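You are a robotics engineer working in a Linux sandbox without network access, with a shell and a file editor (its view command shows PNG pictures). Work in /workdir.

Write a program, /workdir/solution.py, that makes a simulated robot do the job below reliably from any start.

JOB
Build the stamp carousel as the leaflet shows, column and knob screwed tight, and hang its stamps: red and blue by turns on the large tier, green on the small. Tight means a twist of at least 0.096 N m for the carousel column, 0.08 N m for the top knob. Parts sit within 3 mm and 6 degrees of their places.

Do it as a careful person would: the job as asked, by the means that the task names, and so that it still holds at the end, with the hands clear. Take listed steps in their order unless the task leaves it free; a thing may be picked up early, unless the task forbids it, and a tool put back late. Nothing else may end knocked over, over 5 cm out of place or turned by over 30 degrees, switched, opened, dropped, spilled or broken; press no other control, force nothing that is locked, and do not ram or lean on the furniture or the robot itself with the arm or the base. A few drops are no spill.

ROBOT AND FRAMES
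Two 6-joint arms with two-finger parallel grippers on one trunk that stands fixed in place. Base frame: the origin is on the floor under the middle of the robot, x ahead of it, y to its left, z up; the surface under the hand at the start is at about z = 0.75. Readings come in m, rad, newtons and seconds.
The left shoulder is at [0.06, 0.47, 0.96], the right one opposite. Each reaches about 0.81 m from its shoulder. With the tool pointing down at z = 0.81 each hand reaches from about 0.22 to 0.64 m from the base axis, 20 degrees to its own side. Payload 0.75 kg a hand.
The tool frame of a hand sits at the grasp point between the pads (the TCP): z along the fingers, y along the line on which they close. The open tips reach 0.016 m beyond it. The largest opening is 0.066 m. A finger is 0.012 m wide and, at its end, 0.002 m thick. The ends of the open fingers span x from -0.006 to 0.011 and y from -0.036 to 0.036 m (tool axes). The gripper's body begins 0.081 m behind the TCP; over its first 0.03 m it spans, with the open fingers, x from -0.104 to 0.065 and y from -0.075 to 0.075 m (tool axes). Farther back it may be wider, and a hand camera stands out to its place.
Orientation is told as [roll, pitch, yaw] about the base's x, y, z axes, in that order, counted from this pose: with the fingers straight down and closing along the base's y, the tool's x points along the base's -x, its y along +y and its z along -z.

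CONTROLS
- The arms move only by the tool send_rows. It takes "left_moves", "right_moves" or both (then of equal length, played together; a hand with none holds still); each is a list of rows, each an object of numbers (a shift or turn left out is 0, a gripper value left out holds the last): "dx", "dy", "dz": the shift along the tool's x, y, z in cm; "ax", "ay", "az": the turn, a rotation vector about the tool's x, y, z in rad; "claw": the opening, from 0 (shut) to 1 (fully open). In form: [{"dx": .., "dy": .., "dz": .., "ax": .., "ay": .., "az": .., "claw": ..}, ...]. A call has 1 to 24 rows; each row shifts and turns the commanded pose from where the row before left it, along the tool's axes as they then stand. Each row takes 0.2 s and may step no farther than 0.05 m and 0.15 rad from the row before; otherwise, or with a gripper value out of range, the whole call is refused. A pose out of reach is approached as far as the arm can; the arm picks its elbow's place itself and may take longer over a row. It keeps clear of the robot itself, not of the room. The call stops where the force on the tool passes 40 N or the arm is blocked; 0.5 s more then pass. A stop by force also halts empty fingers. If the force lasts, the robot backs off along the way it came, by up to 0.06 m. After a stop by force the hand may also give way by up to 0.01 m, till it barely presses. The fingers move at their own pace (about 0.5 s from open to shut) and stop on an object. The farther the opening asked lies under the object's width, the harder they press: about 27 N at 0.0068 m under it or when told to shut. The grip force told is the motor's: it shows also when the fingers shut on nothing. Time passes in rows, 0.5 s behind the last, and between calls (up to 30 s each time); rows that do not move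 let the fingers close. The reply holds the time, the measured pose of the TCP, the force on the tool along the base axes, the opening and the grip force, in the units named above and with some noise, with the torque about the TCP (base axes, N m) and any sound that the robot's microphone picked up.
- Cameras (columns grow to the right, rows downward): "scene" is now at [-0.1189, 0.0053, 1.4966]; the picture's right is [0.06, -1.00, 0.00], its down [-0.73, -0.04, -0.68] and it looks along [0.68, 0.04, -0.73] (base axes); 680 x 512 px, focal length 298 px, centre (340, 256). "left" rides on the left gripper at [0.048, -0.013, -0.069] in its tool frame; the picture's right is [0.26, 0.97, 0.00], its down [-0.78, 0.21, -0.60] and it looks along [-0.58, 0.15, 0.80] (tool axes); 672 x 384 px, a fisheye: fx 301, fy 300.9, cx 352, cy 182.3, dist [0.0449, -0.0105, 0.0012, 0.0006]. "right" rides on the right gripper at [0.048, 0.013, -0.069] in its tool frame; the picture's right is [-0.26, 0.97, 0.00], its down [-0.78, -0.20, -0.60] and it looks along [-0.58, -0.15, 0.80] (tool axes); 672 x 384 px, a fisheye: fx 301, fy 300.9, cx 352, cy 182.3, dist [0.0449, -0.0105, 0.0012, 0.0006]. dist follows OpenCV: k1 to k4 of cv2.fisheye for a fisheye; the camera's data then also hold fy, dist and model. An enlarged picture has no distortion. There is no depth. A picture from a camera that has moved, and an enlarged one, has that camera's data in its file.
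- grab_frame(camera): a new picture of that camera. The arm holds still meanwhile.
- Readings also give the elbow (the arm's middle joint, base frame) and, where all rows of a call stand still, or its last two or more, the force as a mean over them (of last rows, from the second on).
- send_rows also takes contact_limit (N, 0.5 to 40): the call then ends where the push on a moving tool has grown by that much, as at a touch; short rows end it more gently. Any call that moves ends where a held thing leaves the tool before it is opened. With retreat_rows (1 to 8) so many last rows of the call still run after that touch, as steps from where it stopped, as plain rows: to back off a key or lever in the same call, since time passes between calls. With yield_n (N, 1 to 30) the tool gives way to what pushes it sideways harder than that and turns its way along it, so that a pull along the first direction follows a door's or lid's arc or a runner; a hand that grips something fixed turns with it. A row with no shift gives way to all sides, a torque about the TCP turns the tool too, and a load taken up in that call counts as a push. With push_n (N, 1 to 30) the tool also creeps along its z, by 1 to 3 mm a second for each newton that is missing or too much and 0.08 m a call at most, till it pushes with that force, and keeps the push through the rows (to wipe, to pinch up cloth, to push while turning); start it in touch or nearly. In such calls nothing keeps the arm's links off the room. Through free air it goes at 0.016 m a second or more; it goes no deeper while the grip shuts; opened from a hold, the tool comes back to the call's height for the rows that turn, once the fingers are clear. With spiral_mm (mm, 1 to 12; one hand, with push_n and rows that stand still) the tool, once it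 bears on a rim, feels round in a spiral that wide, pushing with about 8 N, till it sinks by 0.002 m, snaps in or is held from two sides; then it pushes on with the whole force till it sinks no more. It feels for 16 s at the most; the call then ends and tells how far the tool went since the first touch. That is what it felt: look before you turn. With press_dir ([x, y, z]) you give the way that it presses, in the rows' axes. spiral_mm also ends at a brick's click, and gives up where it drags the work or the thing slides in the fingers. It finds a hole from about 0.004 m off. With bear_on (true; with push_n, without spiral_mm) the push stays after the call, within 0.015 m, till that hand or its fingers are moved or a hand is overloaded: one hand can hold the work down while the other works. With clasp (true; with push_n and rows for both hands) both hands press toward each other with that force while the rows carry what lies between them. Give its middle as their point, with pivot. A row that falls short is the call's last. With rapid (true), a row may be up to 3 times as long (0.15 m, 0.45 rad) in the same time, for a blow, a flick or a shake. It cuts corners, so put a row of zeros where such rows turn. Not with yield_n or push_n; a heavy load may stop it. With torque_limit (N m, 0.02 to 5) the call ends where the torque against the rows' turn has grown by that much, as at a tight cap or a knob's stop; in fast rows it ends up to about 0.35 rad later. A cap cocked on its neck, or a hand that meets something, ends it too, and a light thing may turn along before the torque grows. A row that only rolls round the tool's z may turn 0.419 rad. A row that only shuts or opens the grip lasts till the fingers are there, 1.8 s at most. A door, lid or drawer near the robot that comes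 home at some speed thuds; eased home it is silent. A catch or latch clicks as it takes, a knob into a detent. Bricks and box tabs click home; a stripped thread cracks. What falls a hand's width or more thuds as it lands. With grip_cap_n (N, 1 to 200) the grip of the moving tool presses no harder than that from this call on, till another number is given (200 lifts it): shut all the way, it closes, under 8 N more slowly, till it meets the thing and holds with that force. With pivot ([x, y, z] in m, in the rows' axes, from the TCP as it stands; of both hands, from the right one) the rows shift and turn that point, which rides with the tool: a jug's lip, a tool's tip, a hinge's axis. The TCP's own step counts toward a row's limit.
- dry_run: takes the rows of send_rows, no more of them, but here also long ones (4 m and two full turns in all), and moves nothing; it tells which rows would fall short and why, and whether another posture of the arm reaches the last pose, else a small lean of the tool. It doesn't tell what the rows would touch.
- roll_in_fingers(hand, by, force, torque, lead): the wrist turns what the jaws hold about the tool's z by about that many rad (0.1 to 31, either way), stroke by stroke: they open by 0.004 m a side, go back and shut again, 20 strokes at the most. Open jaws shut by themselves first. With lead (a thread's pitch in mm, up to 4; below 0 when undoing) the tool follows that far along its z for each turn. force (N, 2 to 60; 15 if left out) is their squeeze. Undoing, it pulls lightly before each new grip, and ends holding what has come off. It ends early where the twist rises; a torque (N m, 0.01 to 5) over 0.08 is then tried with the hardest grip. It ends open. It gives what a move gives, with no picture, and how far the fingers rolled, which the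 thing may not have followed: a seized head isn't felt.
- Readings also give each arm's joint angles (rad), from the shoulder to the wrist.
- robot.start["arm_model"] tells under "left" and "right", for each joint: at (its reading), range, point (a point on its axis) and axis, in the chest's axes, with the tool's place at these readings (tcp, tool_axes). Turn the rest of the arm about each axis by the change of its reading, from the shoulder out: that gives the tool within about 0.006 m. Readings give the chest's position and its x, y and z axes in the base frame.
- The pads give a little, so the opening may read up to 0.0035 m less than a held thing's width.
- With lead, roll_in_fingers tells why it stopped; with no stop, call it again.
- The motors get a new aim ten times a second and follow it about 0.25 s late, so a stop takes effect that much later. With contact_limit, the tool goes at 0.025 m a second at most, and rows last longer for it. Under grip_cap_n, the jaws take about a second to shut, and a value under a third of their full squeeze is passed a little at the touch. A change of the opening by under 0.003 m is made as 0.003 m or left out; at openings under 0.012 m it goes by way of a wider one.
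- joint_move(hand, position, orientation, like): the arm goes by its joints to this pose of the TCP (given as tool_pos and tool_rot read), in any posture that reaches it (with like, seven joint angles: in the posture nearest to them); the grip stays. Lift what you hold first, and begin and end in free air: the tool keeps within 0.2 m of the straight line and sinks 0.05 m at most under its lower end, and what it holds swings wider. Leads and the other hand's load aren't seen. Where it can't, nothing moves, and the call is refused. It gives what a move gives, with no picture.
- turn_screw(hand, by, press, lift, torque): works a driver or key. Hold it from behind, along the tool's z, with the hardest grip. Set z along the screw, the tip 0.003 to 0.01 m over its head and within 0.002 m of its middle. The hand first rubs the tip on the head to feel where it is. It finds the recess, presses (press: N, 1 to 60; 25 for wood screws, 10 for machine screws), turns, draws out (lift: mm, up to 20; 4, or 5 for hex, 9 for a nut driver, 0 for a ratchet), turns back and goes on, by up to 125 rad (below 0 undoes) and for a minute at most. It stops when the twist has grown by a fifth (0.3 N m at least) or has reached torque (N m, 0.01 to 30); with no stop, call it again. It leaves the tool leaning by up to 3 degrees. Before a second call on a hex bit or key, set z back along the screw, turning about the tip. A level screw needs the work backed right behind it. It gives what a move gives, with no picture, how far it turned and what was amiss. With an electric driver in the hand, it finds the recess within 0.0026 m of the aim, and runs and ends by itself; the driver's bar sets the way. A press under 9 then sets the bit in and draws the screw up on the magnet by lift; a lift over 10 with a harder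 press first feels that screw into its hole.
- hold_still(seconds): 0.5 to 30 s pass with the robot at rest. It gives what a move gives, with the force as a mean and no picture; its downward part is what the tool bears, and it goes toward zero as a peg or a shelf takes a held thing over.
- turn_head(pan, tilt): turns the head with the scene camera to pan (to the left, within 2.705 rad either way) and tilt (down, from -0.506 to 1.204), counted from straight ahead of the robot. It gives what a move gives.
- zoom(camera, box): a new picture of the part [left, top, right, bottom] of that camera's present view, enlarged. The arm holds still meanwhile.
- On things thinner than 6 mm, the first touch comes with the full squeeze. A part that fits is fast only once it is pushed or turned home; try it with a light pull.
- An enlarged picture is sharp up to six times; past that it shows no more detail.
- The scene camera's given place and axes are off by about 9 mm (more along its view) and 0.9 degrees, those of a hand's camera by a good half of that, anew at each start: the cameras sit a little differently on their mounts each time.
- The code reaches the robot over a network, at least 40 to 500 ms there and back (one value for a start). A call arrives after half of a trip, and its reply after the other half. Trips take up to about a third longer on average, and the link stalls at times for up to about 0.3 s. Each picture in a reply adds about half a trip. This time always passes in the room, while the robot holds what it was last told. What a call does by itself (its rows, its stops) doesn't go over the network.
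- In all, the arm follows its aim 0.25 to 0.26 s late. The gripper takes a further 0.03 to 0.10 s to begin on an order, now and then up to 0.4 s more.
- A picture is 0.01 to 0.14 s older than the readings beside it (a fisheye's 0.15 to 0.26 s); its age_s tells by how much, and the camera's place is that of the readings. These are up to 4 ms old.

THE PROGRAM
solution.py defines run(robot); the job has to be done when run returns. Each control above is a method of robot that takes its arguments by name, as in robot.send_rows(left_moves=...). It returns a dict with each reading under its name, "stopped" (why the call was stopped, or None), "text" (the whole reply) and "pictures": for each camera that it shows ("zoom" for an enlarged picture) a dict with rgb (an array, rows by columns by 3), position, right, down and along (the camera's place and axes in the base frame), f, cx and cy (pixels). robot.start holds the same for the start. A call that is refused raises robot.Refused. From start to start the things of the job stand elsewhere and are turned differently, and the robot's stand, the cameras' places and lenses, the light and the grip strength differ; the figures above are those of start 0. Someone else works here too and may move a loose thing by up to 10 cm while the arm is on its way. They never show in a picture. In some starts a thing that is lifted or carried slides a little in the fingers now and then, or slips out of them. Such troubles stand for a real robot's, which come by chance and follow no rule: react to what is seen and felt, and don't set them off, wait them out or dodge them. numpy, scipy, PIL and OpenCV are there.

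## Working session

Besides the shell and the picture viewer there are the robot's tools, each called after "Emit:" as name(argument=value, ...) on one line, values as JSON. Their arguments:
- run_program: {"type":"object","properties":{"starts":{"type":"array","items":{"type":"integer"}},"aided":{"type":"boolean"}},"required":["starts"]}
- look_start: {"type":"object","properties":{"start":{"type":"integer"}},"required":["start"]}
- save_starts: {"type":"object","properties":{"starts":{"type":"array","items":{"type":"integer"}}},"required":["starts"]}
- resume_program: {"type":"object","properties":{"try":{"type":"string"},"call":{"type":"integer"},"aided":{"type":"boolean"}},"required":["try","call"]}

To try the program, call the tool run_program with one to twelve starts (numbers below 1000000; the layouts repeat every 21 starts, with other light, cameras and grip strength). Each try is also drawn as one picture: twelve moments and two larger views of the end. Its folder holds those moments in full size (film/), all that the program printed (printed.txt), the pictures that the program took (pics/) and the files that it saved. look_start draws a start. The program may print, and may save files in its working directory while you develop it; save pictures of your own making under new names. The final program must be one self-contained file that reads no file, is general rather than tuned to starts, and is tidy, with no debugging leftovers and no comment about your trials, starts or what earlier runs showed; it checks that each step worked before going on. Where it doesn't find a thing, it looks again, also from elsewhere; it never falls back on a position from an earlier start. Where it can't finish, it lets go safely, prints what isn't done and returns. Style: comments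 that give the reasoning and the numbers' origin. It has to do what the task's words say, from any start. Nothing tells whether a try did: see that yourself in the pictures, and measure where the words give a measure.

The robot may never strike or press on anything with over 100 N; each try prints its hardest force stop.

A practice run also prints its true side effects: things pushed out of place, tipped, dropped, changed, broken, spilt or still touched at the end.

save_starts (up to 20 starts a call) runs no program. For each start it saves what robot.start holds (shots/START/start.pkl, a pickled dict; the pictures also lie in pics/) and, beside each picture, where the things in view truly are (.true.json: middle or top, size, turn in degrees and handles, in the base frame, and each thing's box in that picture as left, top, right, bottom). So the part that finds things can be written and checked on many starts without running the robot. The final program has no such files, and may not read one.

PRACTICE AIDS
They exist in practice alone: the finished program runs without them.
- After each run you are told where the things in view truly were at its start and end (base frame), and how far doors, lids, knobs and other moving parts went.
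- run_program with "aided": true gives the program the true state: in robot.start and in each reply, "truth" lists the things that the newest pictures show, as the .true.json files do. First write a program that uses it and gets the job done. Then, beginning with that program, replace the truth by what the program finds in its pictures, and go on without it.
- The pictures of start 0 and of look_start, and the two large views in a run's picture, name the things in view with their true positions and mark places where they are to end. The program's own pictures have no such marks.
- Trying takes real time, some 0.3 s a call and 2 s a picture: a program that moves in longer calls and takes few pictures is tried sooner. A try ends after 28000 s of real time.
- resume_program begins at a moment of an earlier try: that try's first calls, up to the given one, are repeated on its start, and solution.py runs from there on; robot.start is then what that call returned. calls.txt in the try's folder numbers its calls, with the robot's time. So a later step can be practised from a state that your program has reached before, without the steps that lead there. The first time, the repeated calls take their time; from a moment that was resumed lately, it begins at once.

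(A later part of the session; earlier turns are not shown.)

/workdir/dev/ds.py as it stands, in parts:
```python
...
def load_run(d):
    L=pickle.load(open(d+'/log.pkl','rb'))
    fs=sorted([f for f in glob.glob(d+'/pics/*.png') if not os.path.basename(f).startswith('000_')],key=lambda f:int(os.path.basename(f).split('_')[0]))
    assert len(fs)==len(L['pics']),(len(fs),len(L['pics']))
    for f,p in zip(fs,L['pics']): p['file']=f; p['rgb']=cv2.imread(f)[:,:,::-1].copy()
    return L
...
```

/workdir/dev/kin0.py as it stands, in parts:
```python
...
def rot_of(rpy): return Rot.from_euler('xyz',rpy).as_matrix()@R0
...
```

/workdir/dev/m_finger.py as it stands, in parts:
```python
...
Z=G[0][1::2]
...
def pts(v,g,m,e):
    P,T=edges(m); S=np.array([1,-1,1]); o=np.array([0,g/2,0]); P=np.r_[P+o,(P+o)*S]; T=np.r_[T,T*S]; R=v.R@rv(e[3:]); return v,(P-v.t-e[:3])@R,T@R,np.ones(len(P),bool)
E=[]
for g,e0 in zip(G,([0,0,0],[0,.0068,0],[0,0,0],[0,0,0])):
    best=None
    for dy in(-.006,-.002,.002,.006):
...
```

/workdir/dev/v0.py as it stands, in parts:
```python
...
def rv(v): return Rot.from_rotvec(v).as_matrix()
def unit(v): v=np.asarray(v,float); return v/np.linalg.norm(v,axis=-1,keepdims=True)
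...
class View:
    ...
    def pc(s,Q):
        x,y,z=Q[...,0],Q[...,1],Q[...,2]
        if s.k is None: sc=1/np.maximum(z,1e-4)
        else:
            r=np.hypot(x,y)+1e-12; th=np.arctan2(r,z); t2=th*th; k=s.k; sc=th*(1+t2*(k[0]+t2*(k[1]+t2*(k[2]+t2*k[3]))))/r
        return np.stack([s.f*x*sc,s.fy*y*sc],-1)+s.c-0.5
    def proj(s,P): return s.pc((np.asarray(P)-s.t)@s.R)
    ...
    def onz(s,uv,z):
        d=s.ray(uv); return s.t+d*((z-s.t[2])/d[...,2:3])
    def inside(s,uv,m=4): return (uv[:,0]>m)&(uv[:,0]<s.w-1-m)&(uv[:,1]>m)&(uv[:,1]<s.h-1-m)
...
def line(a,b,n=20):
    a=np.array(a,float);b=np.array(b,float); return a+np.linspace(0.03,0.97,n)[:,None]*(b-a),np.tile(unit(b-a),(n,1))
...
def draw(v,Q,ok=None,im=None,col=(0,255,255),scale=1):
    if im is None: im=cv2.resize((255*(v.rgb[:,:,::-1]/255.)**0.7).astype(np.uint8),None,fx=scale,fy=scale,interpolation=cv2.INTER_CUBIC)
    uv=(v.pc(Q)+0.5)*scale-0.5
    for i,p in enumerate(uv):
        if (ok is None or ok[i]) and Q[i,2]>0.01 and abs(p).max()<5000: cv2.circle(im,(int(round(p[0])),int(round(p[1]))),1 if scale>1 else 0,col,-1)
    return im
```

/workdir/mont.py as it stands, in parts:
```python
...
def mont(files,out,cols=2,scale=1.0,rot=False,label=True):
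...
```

View /tmp/a.png

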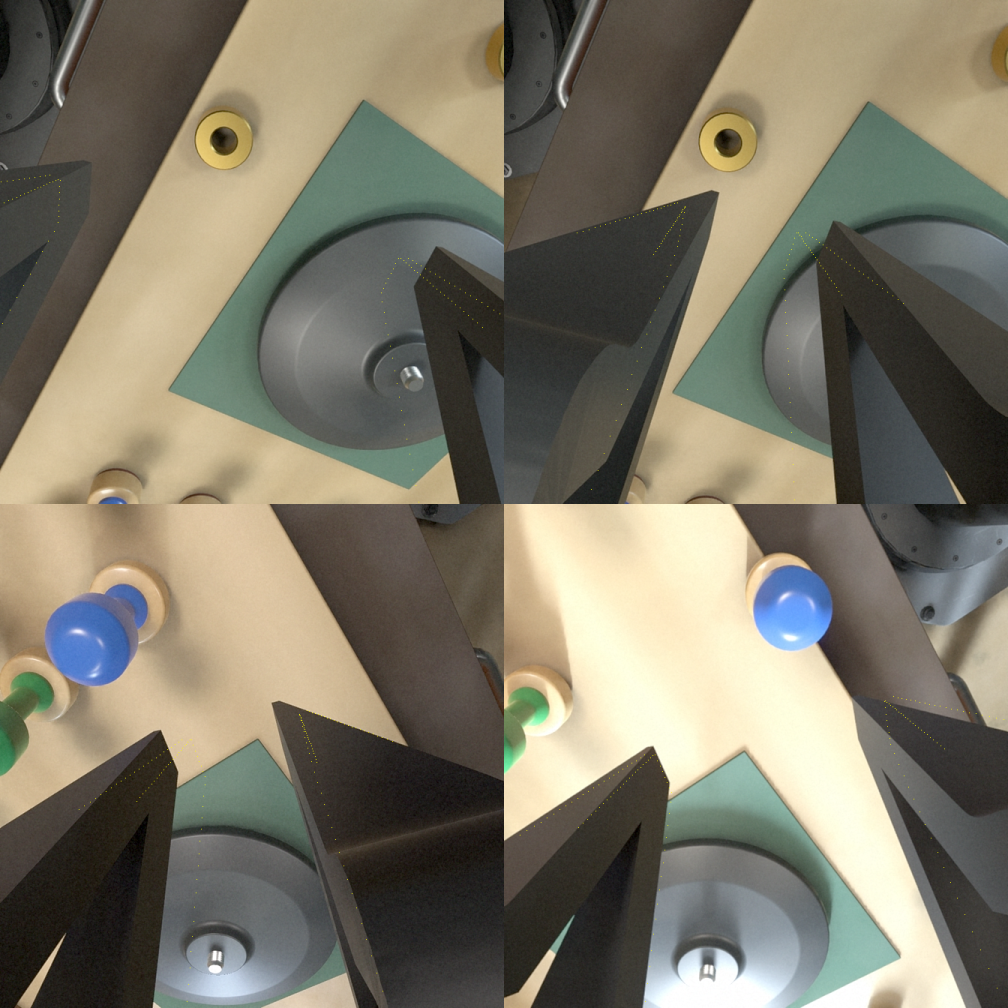

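```bash
cd /workdir; python3 - <<'EOF'
import re
s=open('dev/m_finger.py').read()
i=s.index('E=[]\nfor g,e0')
s=s[:i]+'''
from scipy.optimize import least_squares
OBS=[(0,0,1,[(582,328),(670,437)]),(2,0,1,[(440,294),(670,548)]),(0,1,1,[(552,382),(607,670)]),(2,1,1,[(417,348),(443,670)]),(0,2,-1,[(108,213),(2,228)]),(2,2,-1,[(277,254),(2,336)]),(0,0,-1,[(121,215),(2,288)]),(2,0,-1,[(286,256),(170,460)]),(0,1,-1,[(118,278),(2,508)]),(2,1,-1,[(277,312),(166,670)]),(0,2,1,[(588,329),(670,398)]),(2,2,1,[(446,295),(670,443)])]
def res(x):
    r=[]
    for i,k,sg,U in OBS:
        v,g=Z[i]; a=np.array([x[4*k],sg*(g/2+x[4*k+1]),.016]); b=np.array([x[4*k+2],sg*(g/2+x[4*k+3]),-.02]); t=v.t+x[12:]; n=unit(np.cross(a-t,b-t)); r+=list(v.ray(U)@n*v.f)
    for i,k,sg,U in OBS[:4]+OBS[6:10]:
        v,g=Z[i]; r+=list(v.proj(np.array([x[4*k],sg*(g/2+x[4*k+1]),.016])-x[12:])-U[0])
    return np.r_[r,(x[0]+x[4]-0.005)*1e4]
x=least_squares(res,np.r_[m0,0,0,0],loss='soft_l1').x; print(x,np.abs(res(x)).max()); m0=x[:12]
E=[]
for g in G:
    C=[]
    v,gg=g[2]
    for dy in np.arange(-.009,.0091,.002):
      for dx in np.arange(-.006,.0061,.002):
        e,inf=fit(lambda e:[pts(v,gg,m0,np.r_[e,0,0,0]) for v,gg in (g[0],g[4])],[dx,dy,0],[.005]*3,Ls=(8,4,2),g0=0.04); C.append((inf['frac'],e))
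    fr,e=max(C,key=lambda c:c[0]); print(e,fr); E.append(np.r_[e,0,0,0])
x0=np.r_[m0,np.concatenate(E)]
f=lambda x:[pts(v,gg,x[:12],x[12+6*i:18+6*i]) for i,g in enumerate(G) for v,gg in g]
x,inf=fit(f,x0,[.0005]*12+([.005]*3+[.007]*3)*4,Ls=(6,4,3,2,2),g0=0.01,verbose=True)
print(x[:12].reshape(3,4)); print(x[12:].reshape(4,6)); print(np.sqrt(np.diag(inf['cov']))[:18])
F=f(x); mont([draw(*F[i][:2],scale=1.01) for i in(1,5,13,27)],'/tmp/a.png',2,0.7)
'''
open('dev/m_finger.py','w').write(s)
EOF
python3 dev/m_finger.py | tail -n +5
```

```text
[ 0.0071 -0.      0.0145  0.0037 -0.0021 -0.0003 -0.0151  0.003   0.0071  0.0012  0.0137  0.0181 -0.0006 -0.0006  0.0014] 27.896587831750658
[-0.0007 -0.0005  0.0015] 0.775
[-0.      0.0067 -0.0007] 0.725
[-0.0028  0.0069  0.0074] 0.6729559748427673
[ 0.0077  0.0029 -0.0105] 0.75
6 4728 0.7906091370558376 0.48173874999745786
4 4722 0.7882253282507412 0.44739254119063826
3 4721 0.7873331921203135 0.43854363482979375
2 4718 0.7829588808817295 0.43095166623727515
2 4720 0.7843220338983051 0.43392866725481255
[[ 0.0073 -0.0002  0.0141  0.0037]
 [-0.0025 -0.0003 -0.0153  0.0034]
 [ 0.0074  0.0014  0.0142  0.018 ]]
[[-0.0002 -0.0006  0.0013 -0.0007  0.0005  0.0012]
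 [ 0.0005  0.0061 -0.     -0.0039  0.0065  0.0008]
 [-0.0026  0.0074  0.0072  0.0052 -0.0058  0.0059]
 [ 0.0074  0.0023 -0.0095  0.0022  0.0031  0.0004]]
[0.0002 0.     0.0002 0.     0.0002 0.     0.0002 0.     0.0002 0.0001 0.0002 0.0002 0.0003 0.0001 0.0002 0.0033 0.0012 0.0007]
```

View /tmp/a.png

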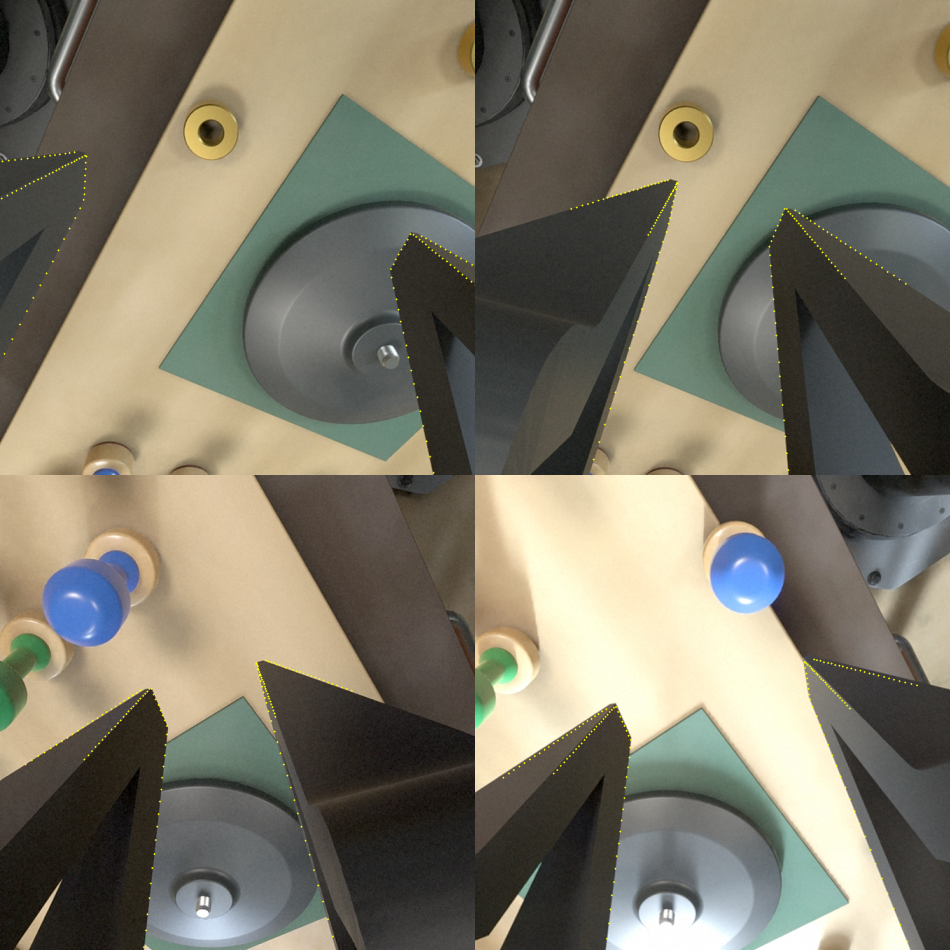

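```bash
cd /workdir
cat > dev/m_board.py <<'EOF'
import sys; sys.path.insert(0,'dev'); sys.path.insert(0,'.')
from ds import *; from v0 import *; from kin0 import rot_of; from mont import mont
from scipy.optimize import least_squares
np.set_printoptions(precision=4,suppress=True,linewidth=220)
L4=load_run('runs/004_start0'); V=[View(p) for p in L4['pics'] if p['tag']=='scene']
L6=load_run('runs/006_start0'); V6=[View(p) for p in L6['pics'] if p['tag']=='scene']
# picks: (view, pixel, truth)
obs=[(V[0],(53,266),(.390,.265,.772)),(V[0],(179,396),(.319,.189,.772)),(V[0],(60,73),(.511,.288,.779)),(V[2],(99,148),(.54,.4,.812)),(V[2],(29,389),(.401,.4,.781)),
 (V[6],(194,836-512),(.361,.005,.768)),(V[6],(987-680,882-512),(.343,-.05,.768)),(V[6],(1111-680,888-512),(.343,-.108,.768)),(V[6],(1253-680,801-512),(.395,-.181,.768)),(V[6],(1016-680,613-512),(.511,-.067,.768))]
def res(e): return np.r_[np.concatenate([v.pc((np.array(P)-v.t-e[:3])@(rv(e[3:])@v.R))-uv for v,uv,P in obs]),e[:3]/.009,e[3:]/.016]
e=least_squares(res,np.zeros(6),loss='soft_l1').x; print(e,res(e).round(1))
for v in V+V6: v.t=v.t+e[:3]; v.R=rv(e[3:])@v.R
print('mat',V[0].onz(np.array([(179,106),(454,117),(429,352),(123,339)]),0.763))
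print('stud',V[0].onz(np.array([(291,184)]),0.79),'knob',V[0].onz(np.array([(526,47)]),0.782))
print('board FR',V[6].onz(np.array([(1301-680,969-512)]),0.762))
im=[(255*(v.rgb[:,:,::-1]/255.)**0.7).astype(np.uint8) for v in V6]
mont([im[1],im[2]],'/tmp/a.png',1,1.6)
pickle.dump(e,open('/tmp/e0.pkl','wb'))
EOF
python3 dev/m_board.py
```

```text
[-0.0018 -0.0014 -0.0009 -0.008   0.0033 -0.0147] [-0.2 -0.1 -0.1  0.6  0.   0.2 -0.5 -0.7  0.9  0.1 -1.   7.3  0.7 -1.7 -0.6 -2.3  0.3  0.3  0.4  0.5 -0.2 -0.2 -0.1 -0.5  0.2 -0.9]
mat [[0.5049 0.2247 0.763 ]
 [0.505  0.0754 0.763 ]
 [0.3553 0.0755 0.763 ]
 [0.3551 0.2243 0.763 ]]
stud [[0.4334 0.151  0.79  ]] knob [[0.5409 0.0384 0.782 ]]
board FR [[ 0.3066 -0.1942  0.762 ]]
```

View /tmp/a.png

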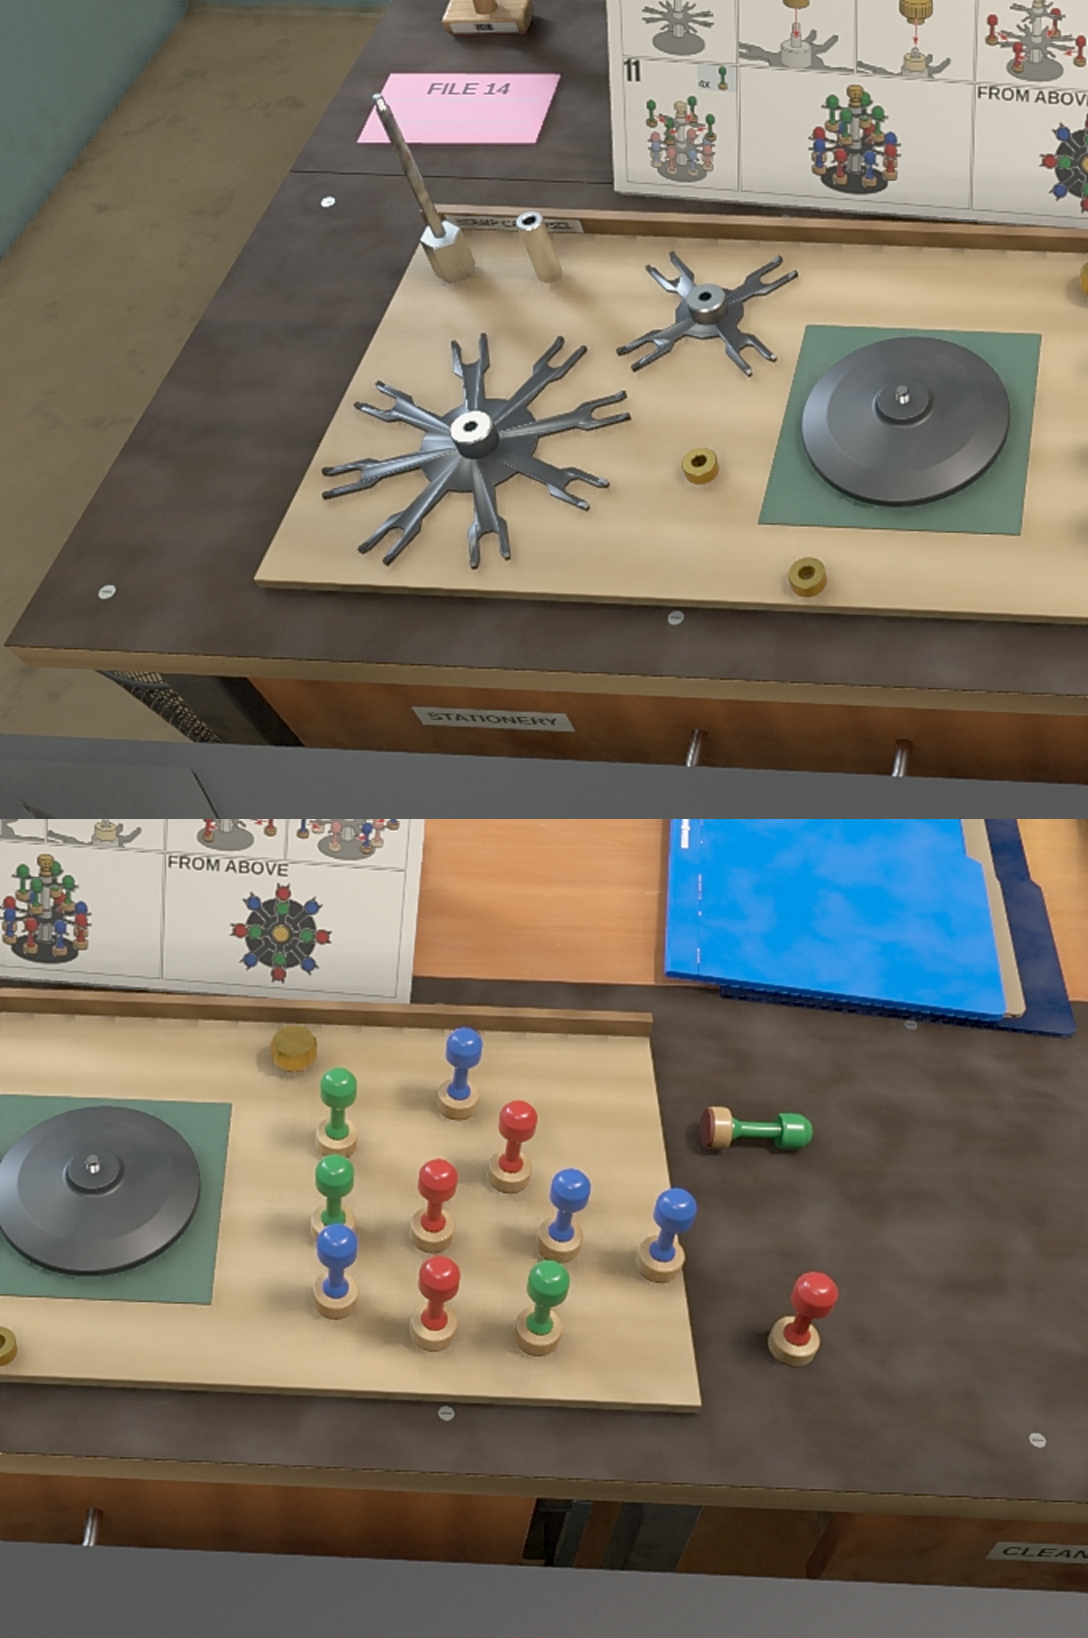

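```bash
cd /workdir; cat > dev/m_board2.py <<'EOF'
import sys; sys.path.insert(0,'dev'); sys.path.insert(0,'.')
from ds import *; from v0 import *; from kin0 import rot_of; from mont import mont
from scipy.spatial import ConvexHull
np.set_printoptions(precision=4,suppress=True,linewidth=220)
# x0,y0,y1,xrail,xback,zrail,mat half,mat z,base r,base z
m0=np.array([-.1235,-.345,.345,.142,.152,.012,.075,.001,.0625,.005])
def board(m,eye):
    x0,y0,y1,xr,xb,zr,a,zm,rb,zb=m; E=[]
    E+=[line([x0,y0,0],[x0,y1,0],110),line([x0,y0,0],[xr,y0,0],45),line([x0,y1,0],[xr,y1,0],45),line([xr,y0,0],[xr,y1,0],90),line([xr,y0,zr],[xr,y1,zr],60),line([xb,y0,zr],[xb,y1,zr],90)]
    c=[(a,a,zm),(-a,a,zm),(-a,-a,zm),(a,-a,zm)]; E+=[line(c[i],c[i-1],30) for i in range(4)]
    E+=[line([x0,y0,-.012],[x0,y1,-.012],60),line([x0,y0,-.012],[xr,y0,-.012],25),line([x0,y1,-.012],[xr,y1,-.012],25)]
    ok=[np.ones(len(e[0]),bool) for e in E]; ok[10][:]=eye[0]<x0-.03; ok[11][:]=eye[1]<y0-.03; ok[12][:]=eye[1]>y1+.03
    return *cat(E),np.concatenate(ok)
FH=np.array([(.0085,-.001,.017),(-.0035,-.001,.017),(.0085,.003,.017),(-.0035,.003,.017),(.017,.002,-.02),(-.017,.002,-.02),(.017,.02,-.02),(-.017,.02,-.02),(.028,.004,-.045),(.028,.028,-.045),(.028,.006,-.07),(.028,.028,-.07),(-.035,.006,-.07),(-.035,.028,-.07)])
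def fmask(v,h,st,em):
    R=rot_of(st[h+'_tool_rot']); t=st[h+'_tool_pos']; M=np.zeros((v.h,v.w),np.uint8)
    for sg in(1,-1):
        P=(FH+[0,st[h+'_finger_gap']/2,0])*[1,sg,1]-em
        for s in ConvexHull(P).simplices:
            tri=np.concatenate([np.linspace(P[s[i]],P[s[i-1]],8) for i in(0,2,1)]); cv2.fillPoly(M,[v.proj(tri@R.T+t).round().astype(np.int32)],1)
    return cv2.dilate(M,np.ones((5,5)))
def term(v,m,e,O):
    P,T,ok=board(m,v.t-O); R=rv(e[3:])@v.R; Q=(P+O-v.t-e[:3])@R
    if hasattr(v,'mask'):
        uv=v.pc(Q).round().astype(int); ok=ok&(v.mask[uv[:,1].clip(0,v.h-1),uv[:,0].clip(0,v.w-1)]==0)
    return v,Q,T@R,ok
def coarse(v,m,O):
    im=cv2.GaussianBlur(v.img,(0,0),2); gx=cv2.Sobel(im,-1,1,0)/8; gy=cv2.Sobel(im,-1,0,1)/8
    xx,yy,xy=(gx*gx).sum(2),(gy*gy).sum(2),(gx*gy).sum(2); tr=xx+yy+0.02**2; A=(xx-yy)/tr; B=2*xy/tr
    _,Q,T,ok=term(v,m,np.zeros(6),O); uv=v.pc(Q); ok&=v.inside(uv); t=unit(v.pc(Q+1e-5*T)-uv)[ok]; c2=t[:,1]**2-t[:,0]**2; s2=-2*t[:,0]*t[:,1]
    J=np.stack([(v.pc(term(v,m,d*1e-4,O)[1])-uv)[ok]/1e-4 for d in np.eye(6)[3:]],-1); uv=uv[ok]
    g=np.arange(-.12,.121,.015); G=np.stack(np.meshgrid(g,g,g),-1).reshape(-1,3)
    U=(uv[None]+np.einsum('nij,gj->gni',J,G)).round().astype(int); u=U[...,0].clip(0,v.w-1); w=U[...,1].clip(0,v.h-1)
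    S=(np.maximum(A[w,u]*c2+B[w,u]*s2,0)*(v.mask[w,u]==0)).sum(1); out=[]
    for _ in range(4):
        k=S.argmax(); out.append(np.r_[0,0,0,G[k]]); S[np.abs(G-G[k]).max(1)<.031]=0
    return out
if __name__=='__main__':
    O=np.array([.43,.15,.762]); e0=pickle.load(open('/tmp/e0.pkl','rb'))
    L4=load_run('runs/004_start0'); L6=load_run('runs/006_start0'); V=[View(p) for p in L4['pics']+L6['pics'] if p['tag']=='scene']
    for v in V: v.t=v.t+e0[:3]; v.R=rv(e0[3:])@v.R
    print(V[8].onz(np.array([(255,578),(440,206),(900,250),(900,237),(900,225)])/1.6,np.array([.762,.774,.762,.774,.774])[:,None])-O)
    m,inf=fit(lambda x:[term(v,x,np.zeros(6),O) for v in V],m0,[.005]*5+[.001,.001,.0001,1,1],Ls=(10,6,3,2),verbose=True); print(m)
    EM={(0,'left'):[-.0002,-.0006,.0013],(0,'right'):[.0005,.0061,0],(13,'left'):[-.0026,.0074,.0072],(13,'right'):[.0074,.0023,-.0095]}
    out=[]
    for s,L,O in((0,L6,O),(13,load_run('runs/006_start13'),np.array([.43,.05,.762]))):
        for p in L['pics']:
            if p['tag'] not in('cal','fing'): continue
            v=View(p); h=p['cam']; em=np.array(EM[s,h]); v.mask=fmask(v,h,p['state'],em); v.t=v.t+rot_of(p['state'][h+'_tool_rot'])@em
            C=[fit(lambda e:[term(v,m,e,O)],c,[.015]*3+[.05]*3,Ls=(14,8,4,2)) for c in coarse(v,m,O)]
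            e,inf=max(C,key=lambda c:c[1]['frac']*c[1]['n']); out.append((s,p['file'],e,inf['frac'],inf['n'],inf['rms']))
    pickle.dump((m,out),open('/tmp/poses.pkl','wb'))
    for o in out[::4]: print(o[0],o[1][-13:],(o[2]*1e3).round(),round(o[3],2),o[4],round(o[5],2))
    print(np.sort([o[3] for o in out])[:12])
EOF
time python3 dev/m_board2.py
```

```text
[[-0.1239  0.3439  0.    ]
 [ 0.1567  0.3352  0.012 ]
 [ 0.144   0.025   0.    ]
 [ 0.1444  0.0239  0.012 ]
 [ 0.1555  0.0255  0.012 ]]
10 2758 0.8005801305293692 0.3840045450419705
6 2781 0.8403451995685005 0.35083648702242193
3 2791 0.8144034396273737 0.3177069701527966
2 2791 0.8047294876388391 0.3073943150881348
[-0.1247 -0.3443  0.345   0.1392  0.1535  0.0095  0.0752  0.0012  0.0625  0.005 ]
0 /009_left.png [  9. -16.  11.  43.  71.  24.] 0.68 310 0.4
0 /024_left.png [ -7.   1.   0.  24.  -2. -13.] 0.74 146 0.19
0 /041_left.png [ 8. -8. -4. 51.  3. -5.] 0.71 257 0.42
0 /057_left.png [ -1.   1.  -0.  23. -10. -14.] 0.69 262 0.27
0 /073_left.png [  1.   1.  -0.  24.  -1. -17.] 0.82 210 0.29
0 /090_left.png [  7.   3.   7.   9.  28. -26.] 0.56 290 0.36
0 /109_left.png [  2.   5.   1.   7.  -7. -20.] 0.84 164 0.38
0 128_right.png [19.  1. -5. 14. 38. 47.] 0.55 335 0.39
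0 144_right.png [ 3. -7. -3.  6. 51. 34.] 0.89 187 0.32
0 160_right.png [ 12. -11.   3. -35.  32. -12.] 0.63 299 0.3
0 176_right.png [  9.  -7.   6. -14.  78.  22.] 0.79 225 0.43
0 191_right.png [  7.  -9.   1. -22.  25.  20.] 0.84 308 0.27
0 209_right.png [ 5. -9.  3. -4. 42. 38.] 0.72 344 0.47
13 /010_left.png [ 6.  2.  9. 30. 69. 98.] 0.61 341 0.38
13 /025_left.png [ -6.  -1.  -0. -44. -10.  29.] 0.8 338 0.39
13 /041_left.png [  2.  -6.  -0. -28.  18.  32.] 0.63 176 0.34
13 /058_left.png [ -4.  -2.   1. -54. -14.  25.] 0.87 221 0.32
13 /075_left.png [ -3.  -1.   1. -60. -17.  20.] 0.76 151 0.2
13 /091_left.png [ -3.  -2.   0. -55. -19.  28.] 0.9 146 0.33
13 /111_left.png [  2.  -1.  -2. -44. -23.  30.] 0.76 147 0.31
13 130_right.png [ -2.   1.  -8.  29.  42. -83.] 0.65 354 0.29
13 146_right.png [  -5.   -8.   -1.   32.   53. -102.] 0.58 389 0.42
13 162_right.png [  1.  -1.   5.  57.  58. -88.] 0.83 171 0.29
13 177_right.png [  -3.   -6.   -0.   24.   57. -125.] 0.61 355 0.34
13 193_right.png [  8.  -4.   8.  67.  86. -89.] 0.64 172 0.48
13 210_right.png [  2.  -6.   7.  15.  73. -75.] 0.66 284 0.4
[0.5493 0.5522 0.5552 0.5659 0.568  0.5693 0.5771 0.5784 0.5852 0.5859 0.5935 0.5992]
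real	0m18.556s
user	0m17.461s
sys	0m1.221s
```

```bash
cd /workdir; cat > dev/m_board3.py <<'EOF'
from m_board2 import *
m,out=pickle.load(open('/tmp/poses.pkl','rb'))
EM={(0,'left'):[-.0002,-.0006,.0013],(0,'right'):[.0005,.0061,0],(13,'left'):[-.0026,.0074,.0072],(13,'right'):[.0074,.0023,-.0095]}
R={o[1]:o for o in out}; W=[]
for s,O in((0,np.array([.43,.15,.762])),(13,np.array([.43,.05,.762]))):
    for p in load_run(f'runs/006_start{s}')['pics']:
        if p['file'] in R:
            v=View(p); h=p['cam']; em=np.array(EM[s,h]); v.mask=fmask(v,h,p['state'],em); v.t=v.t+rot_of(p['state'][h+'_tool_rot'])@em; e=R[p['file']][2]; v.t=v.t+e[:3]; v.R=rv(e[3:])@v.R; v.O=O; v.s=s; W.append(v)
S=sorted(W,key=lambda v:-R[v.p['file']][4])[:40:2]
m=np.array([-.125,-.345,.345,.143,.155,.012,.075,.001,0,0])
x,inf=fit(lambda x:[term(v,x[:10],x[10+6*i:16+6*i],v.O) for i,v in enumerate(S)],np.r_[m,np.zeros(6*len(S))],[.002,1e-5,1e-5,.004,.004,.004,.001,.001,1,1]+([.01]*3+[.03]*3)*len(S),Ls=(5,4,3,2,2),verbose=True); m=x[:10]; print(m,np.sqrt(np.diag(inf['cov']))[:8])
ims=[]
for i in(1,6): t=term(S[i],m,x[10+6*i:16+6*i],S[i].O); ims.append(draw(t[0],t[1],t[3],scale=2))
mont(ims,'/tmp/a.png',1)
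EOF
cd dev && cd .. && PYTHONPATH=dev python3 dev/m_board3.py
```

```text
Traceback (most recent call last):
  File "/workdir/dev/m_board3.py", line 1, in <module>
    from m_board2 import *
  File "/workdir/dev/m_board2.py", line 2, in <module>
    from ds import *; from v0 import *; from kin0 import rot_of; from mont import mont
    ^^^^^^^^^^^^^^^^
  File "/workdir/dev/ds.py", line 1, in <module>
    import json,pickle,glob,cv2,numpy as np,os
ModuleNotFoundError: No module named 'cv2'
```

View /tmp/a.png

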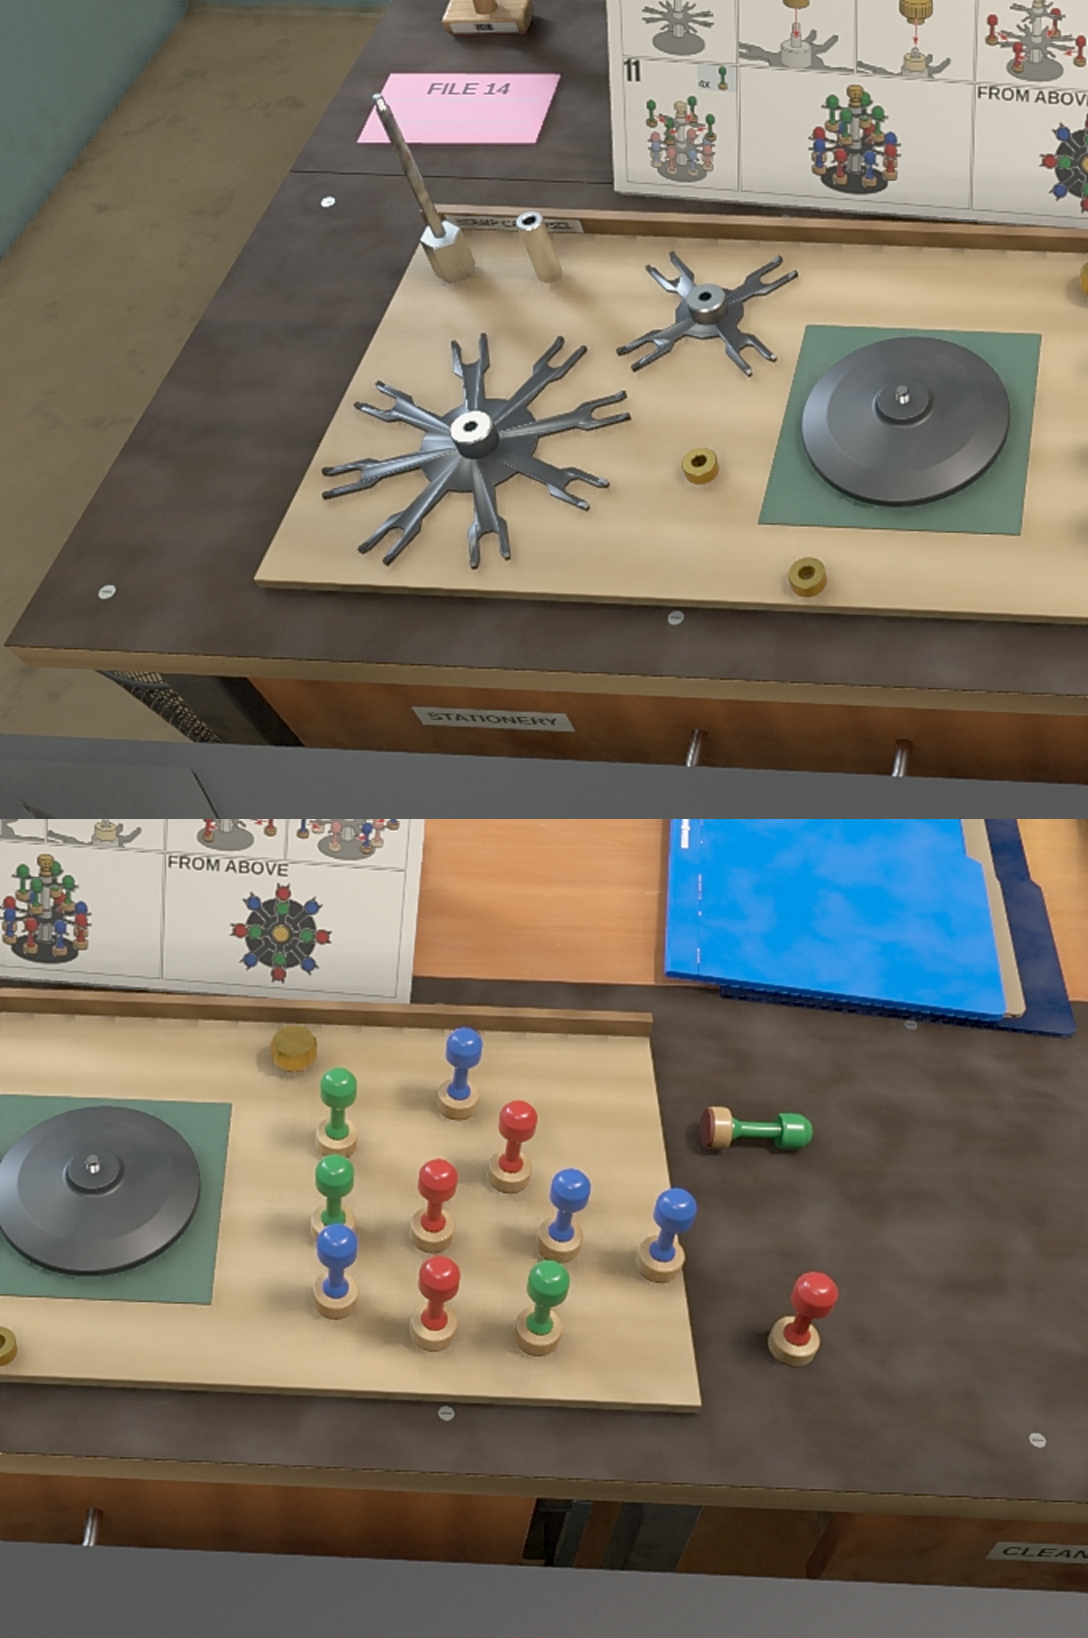

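```bash
cd /workdir; time python3 dev/m_board3.py
```

```text
5 6839 0.7471852610030706 0.3835715835707437
4 6832 0.8113290398126464 0.35592217609723537
3 6837 0.8383794061722978 0.31718694364050615
2 6846 0.8502775343266141 0.30114244413628366
2 6840 0.862719298245614 0.3044516523349547
[-0.1246 -0.345   0.345   0.1481  0.1564  0.0147  0.0748  0.0011  0.      0.    ] [0.0002 0.     0.     0.0003 0.0003 0.0001 0.0001 0.0003]
real	0m8.006s
user	0m8.531s
sys	0m0.339s
```

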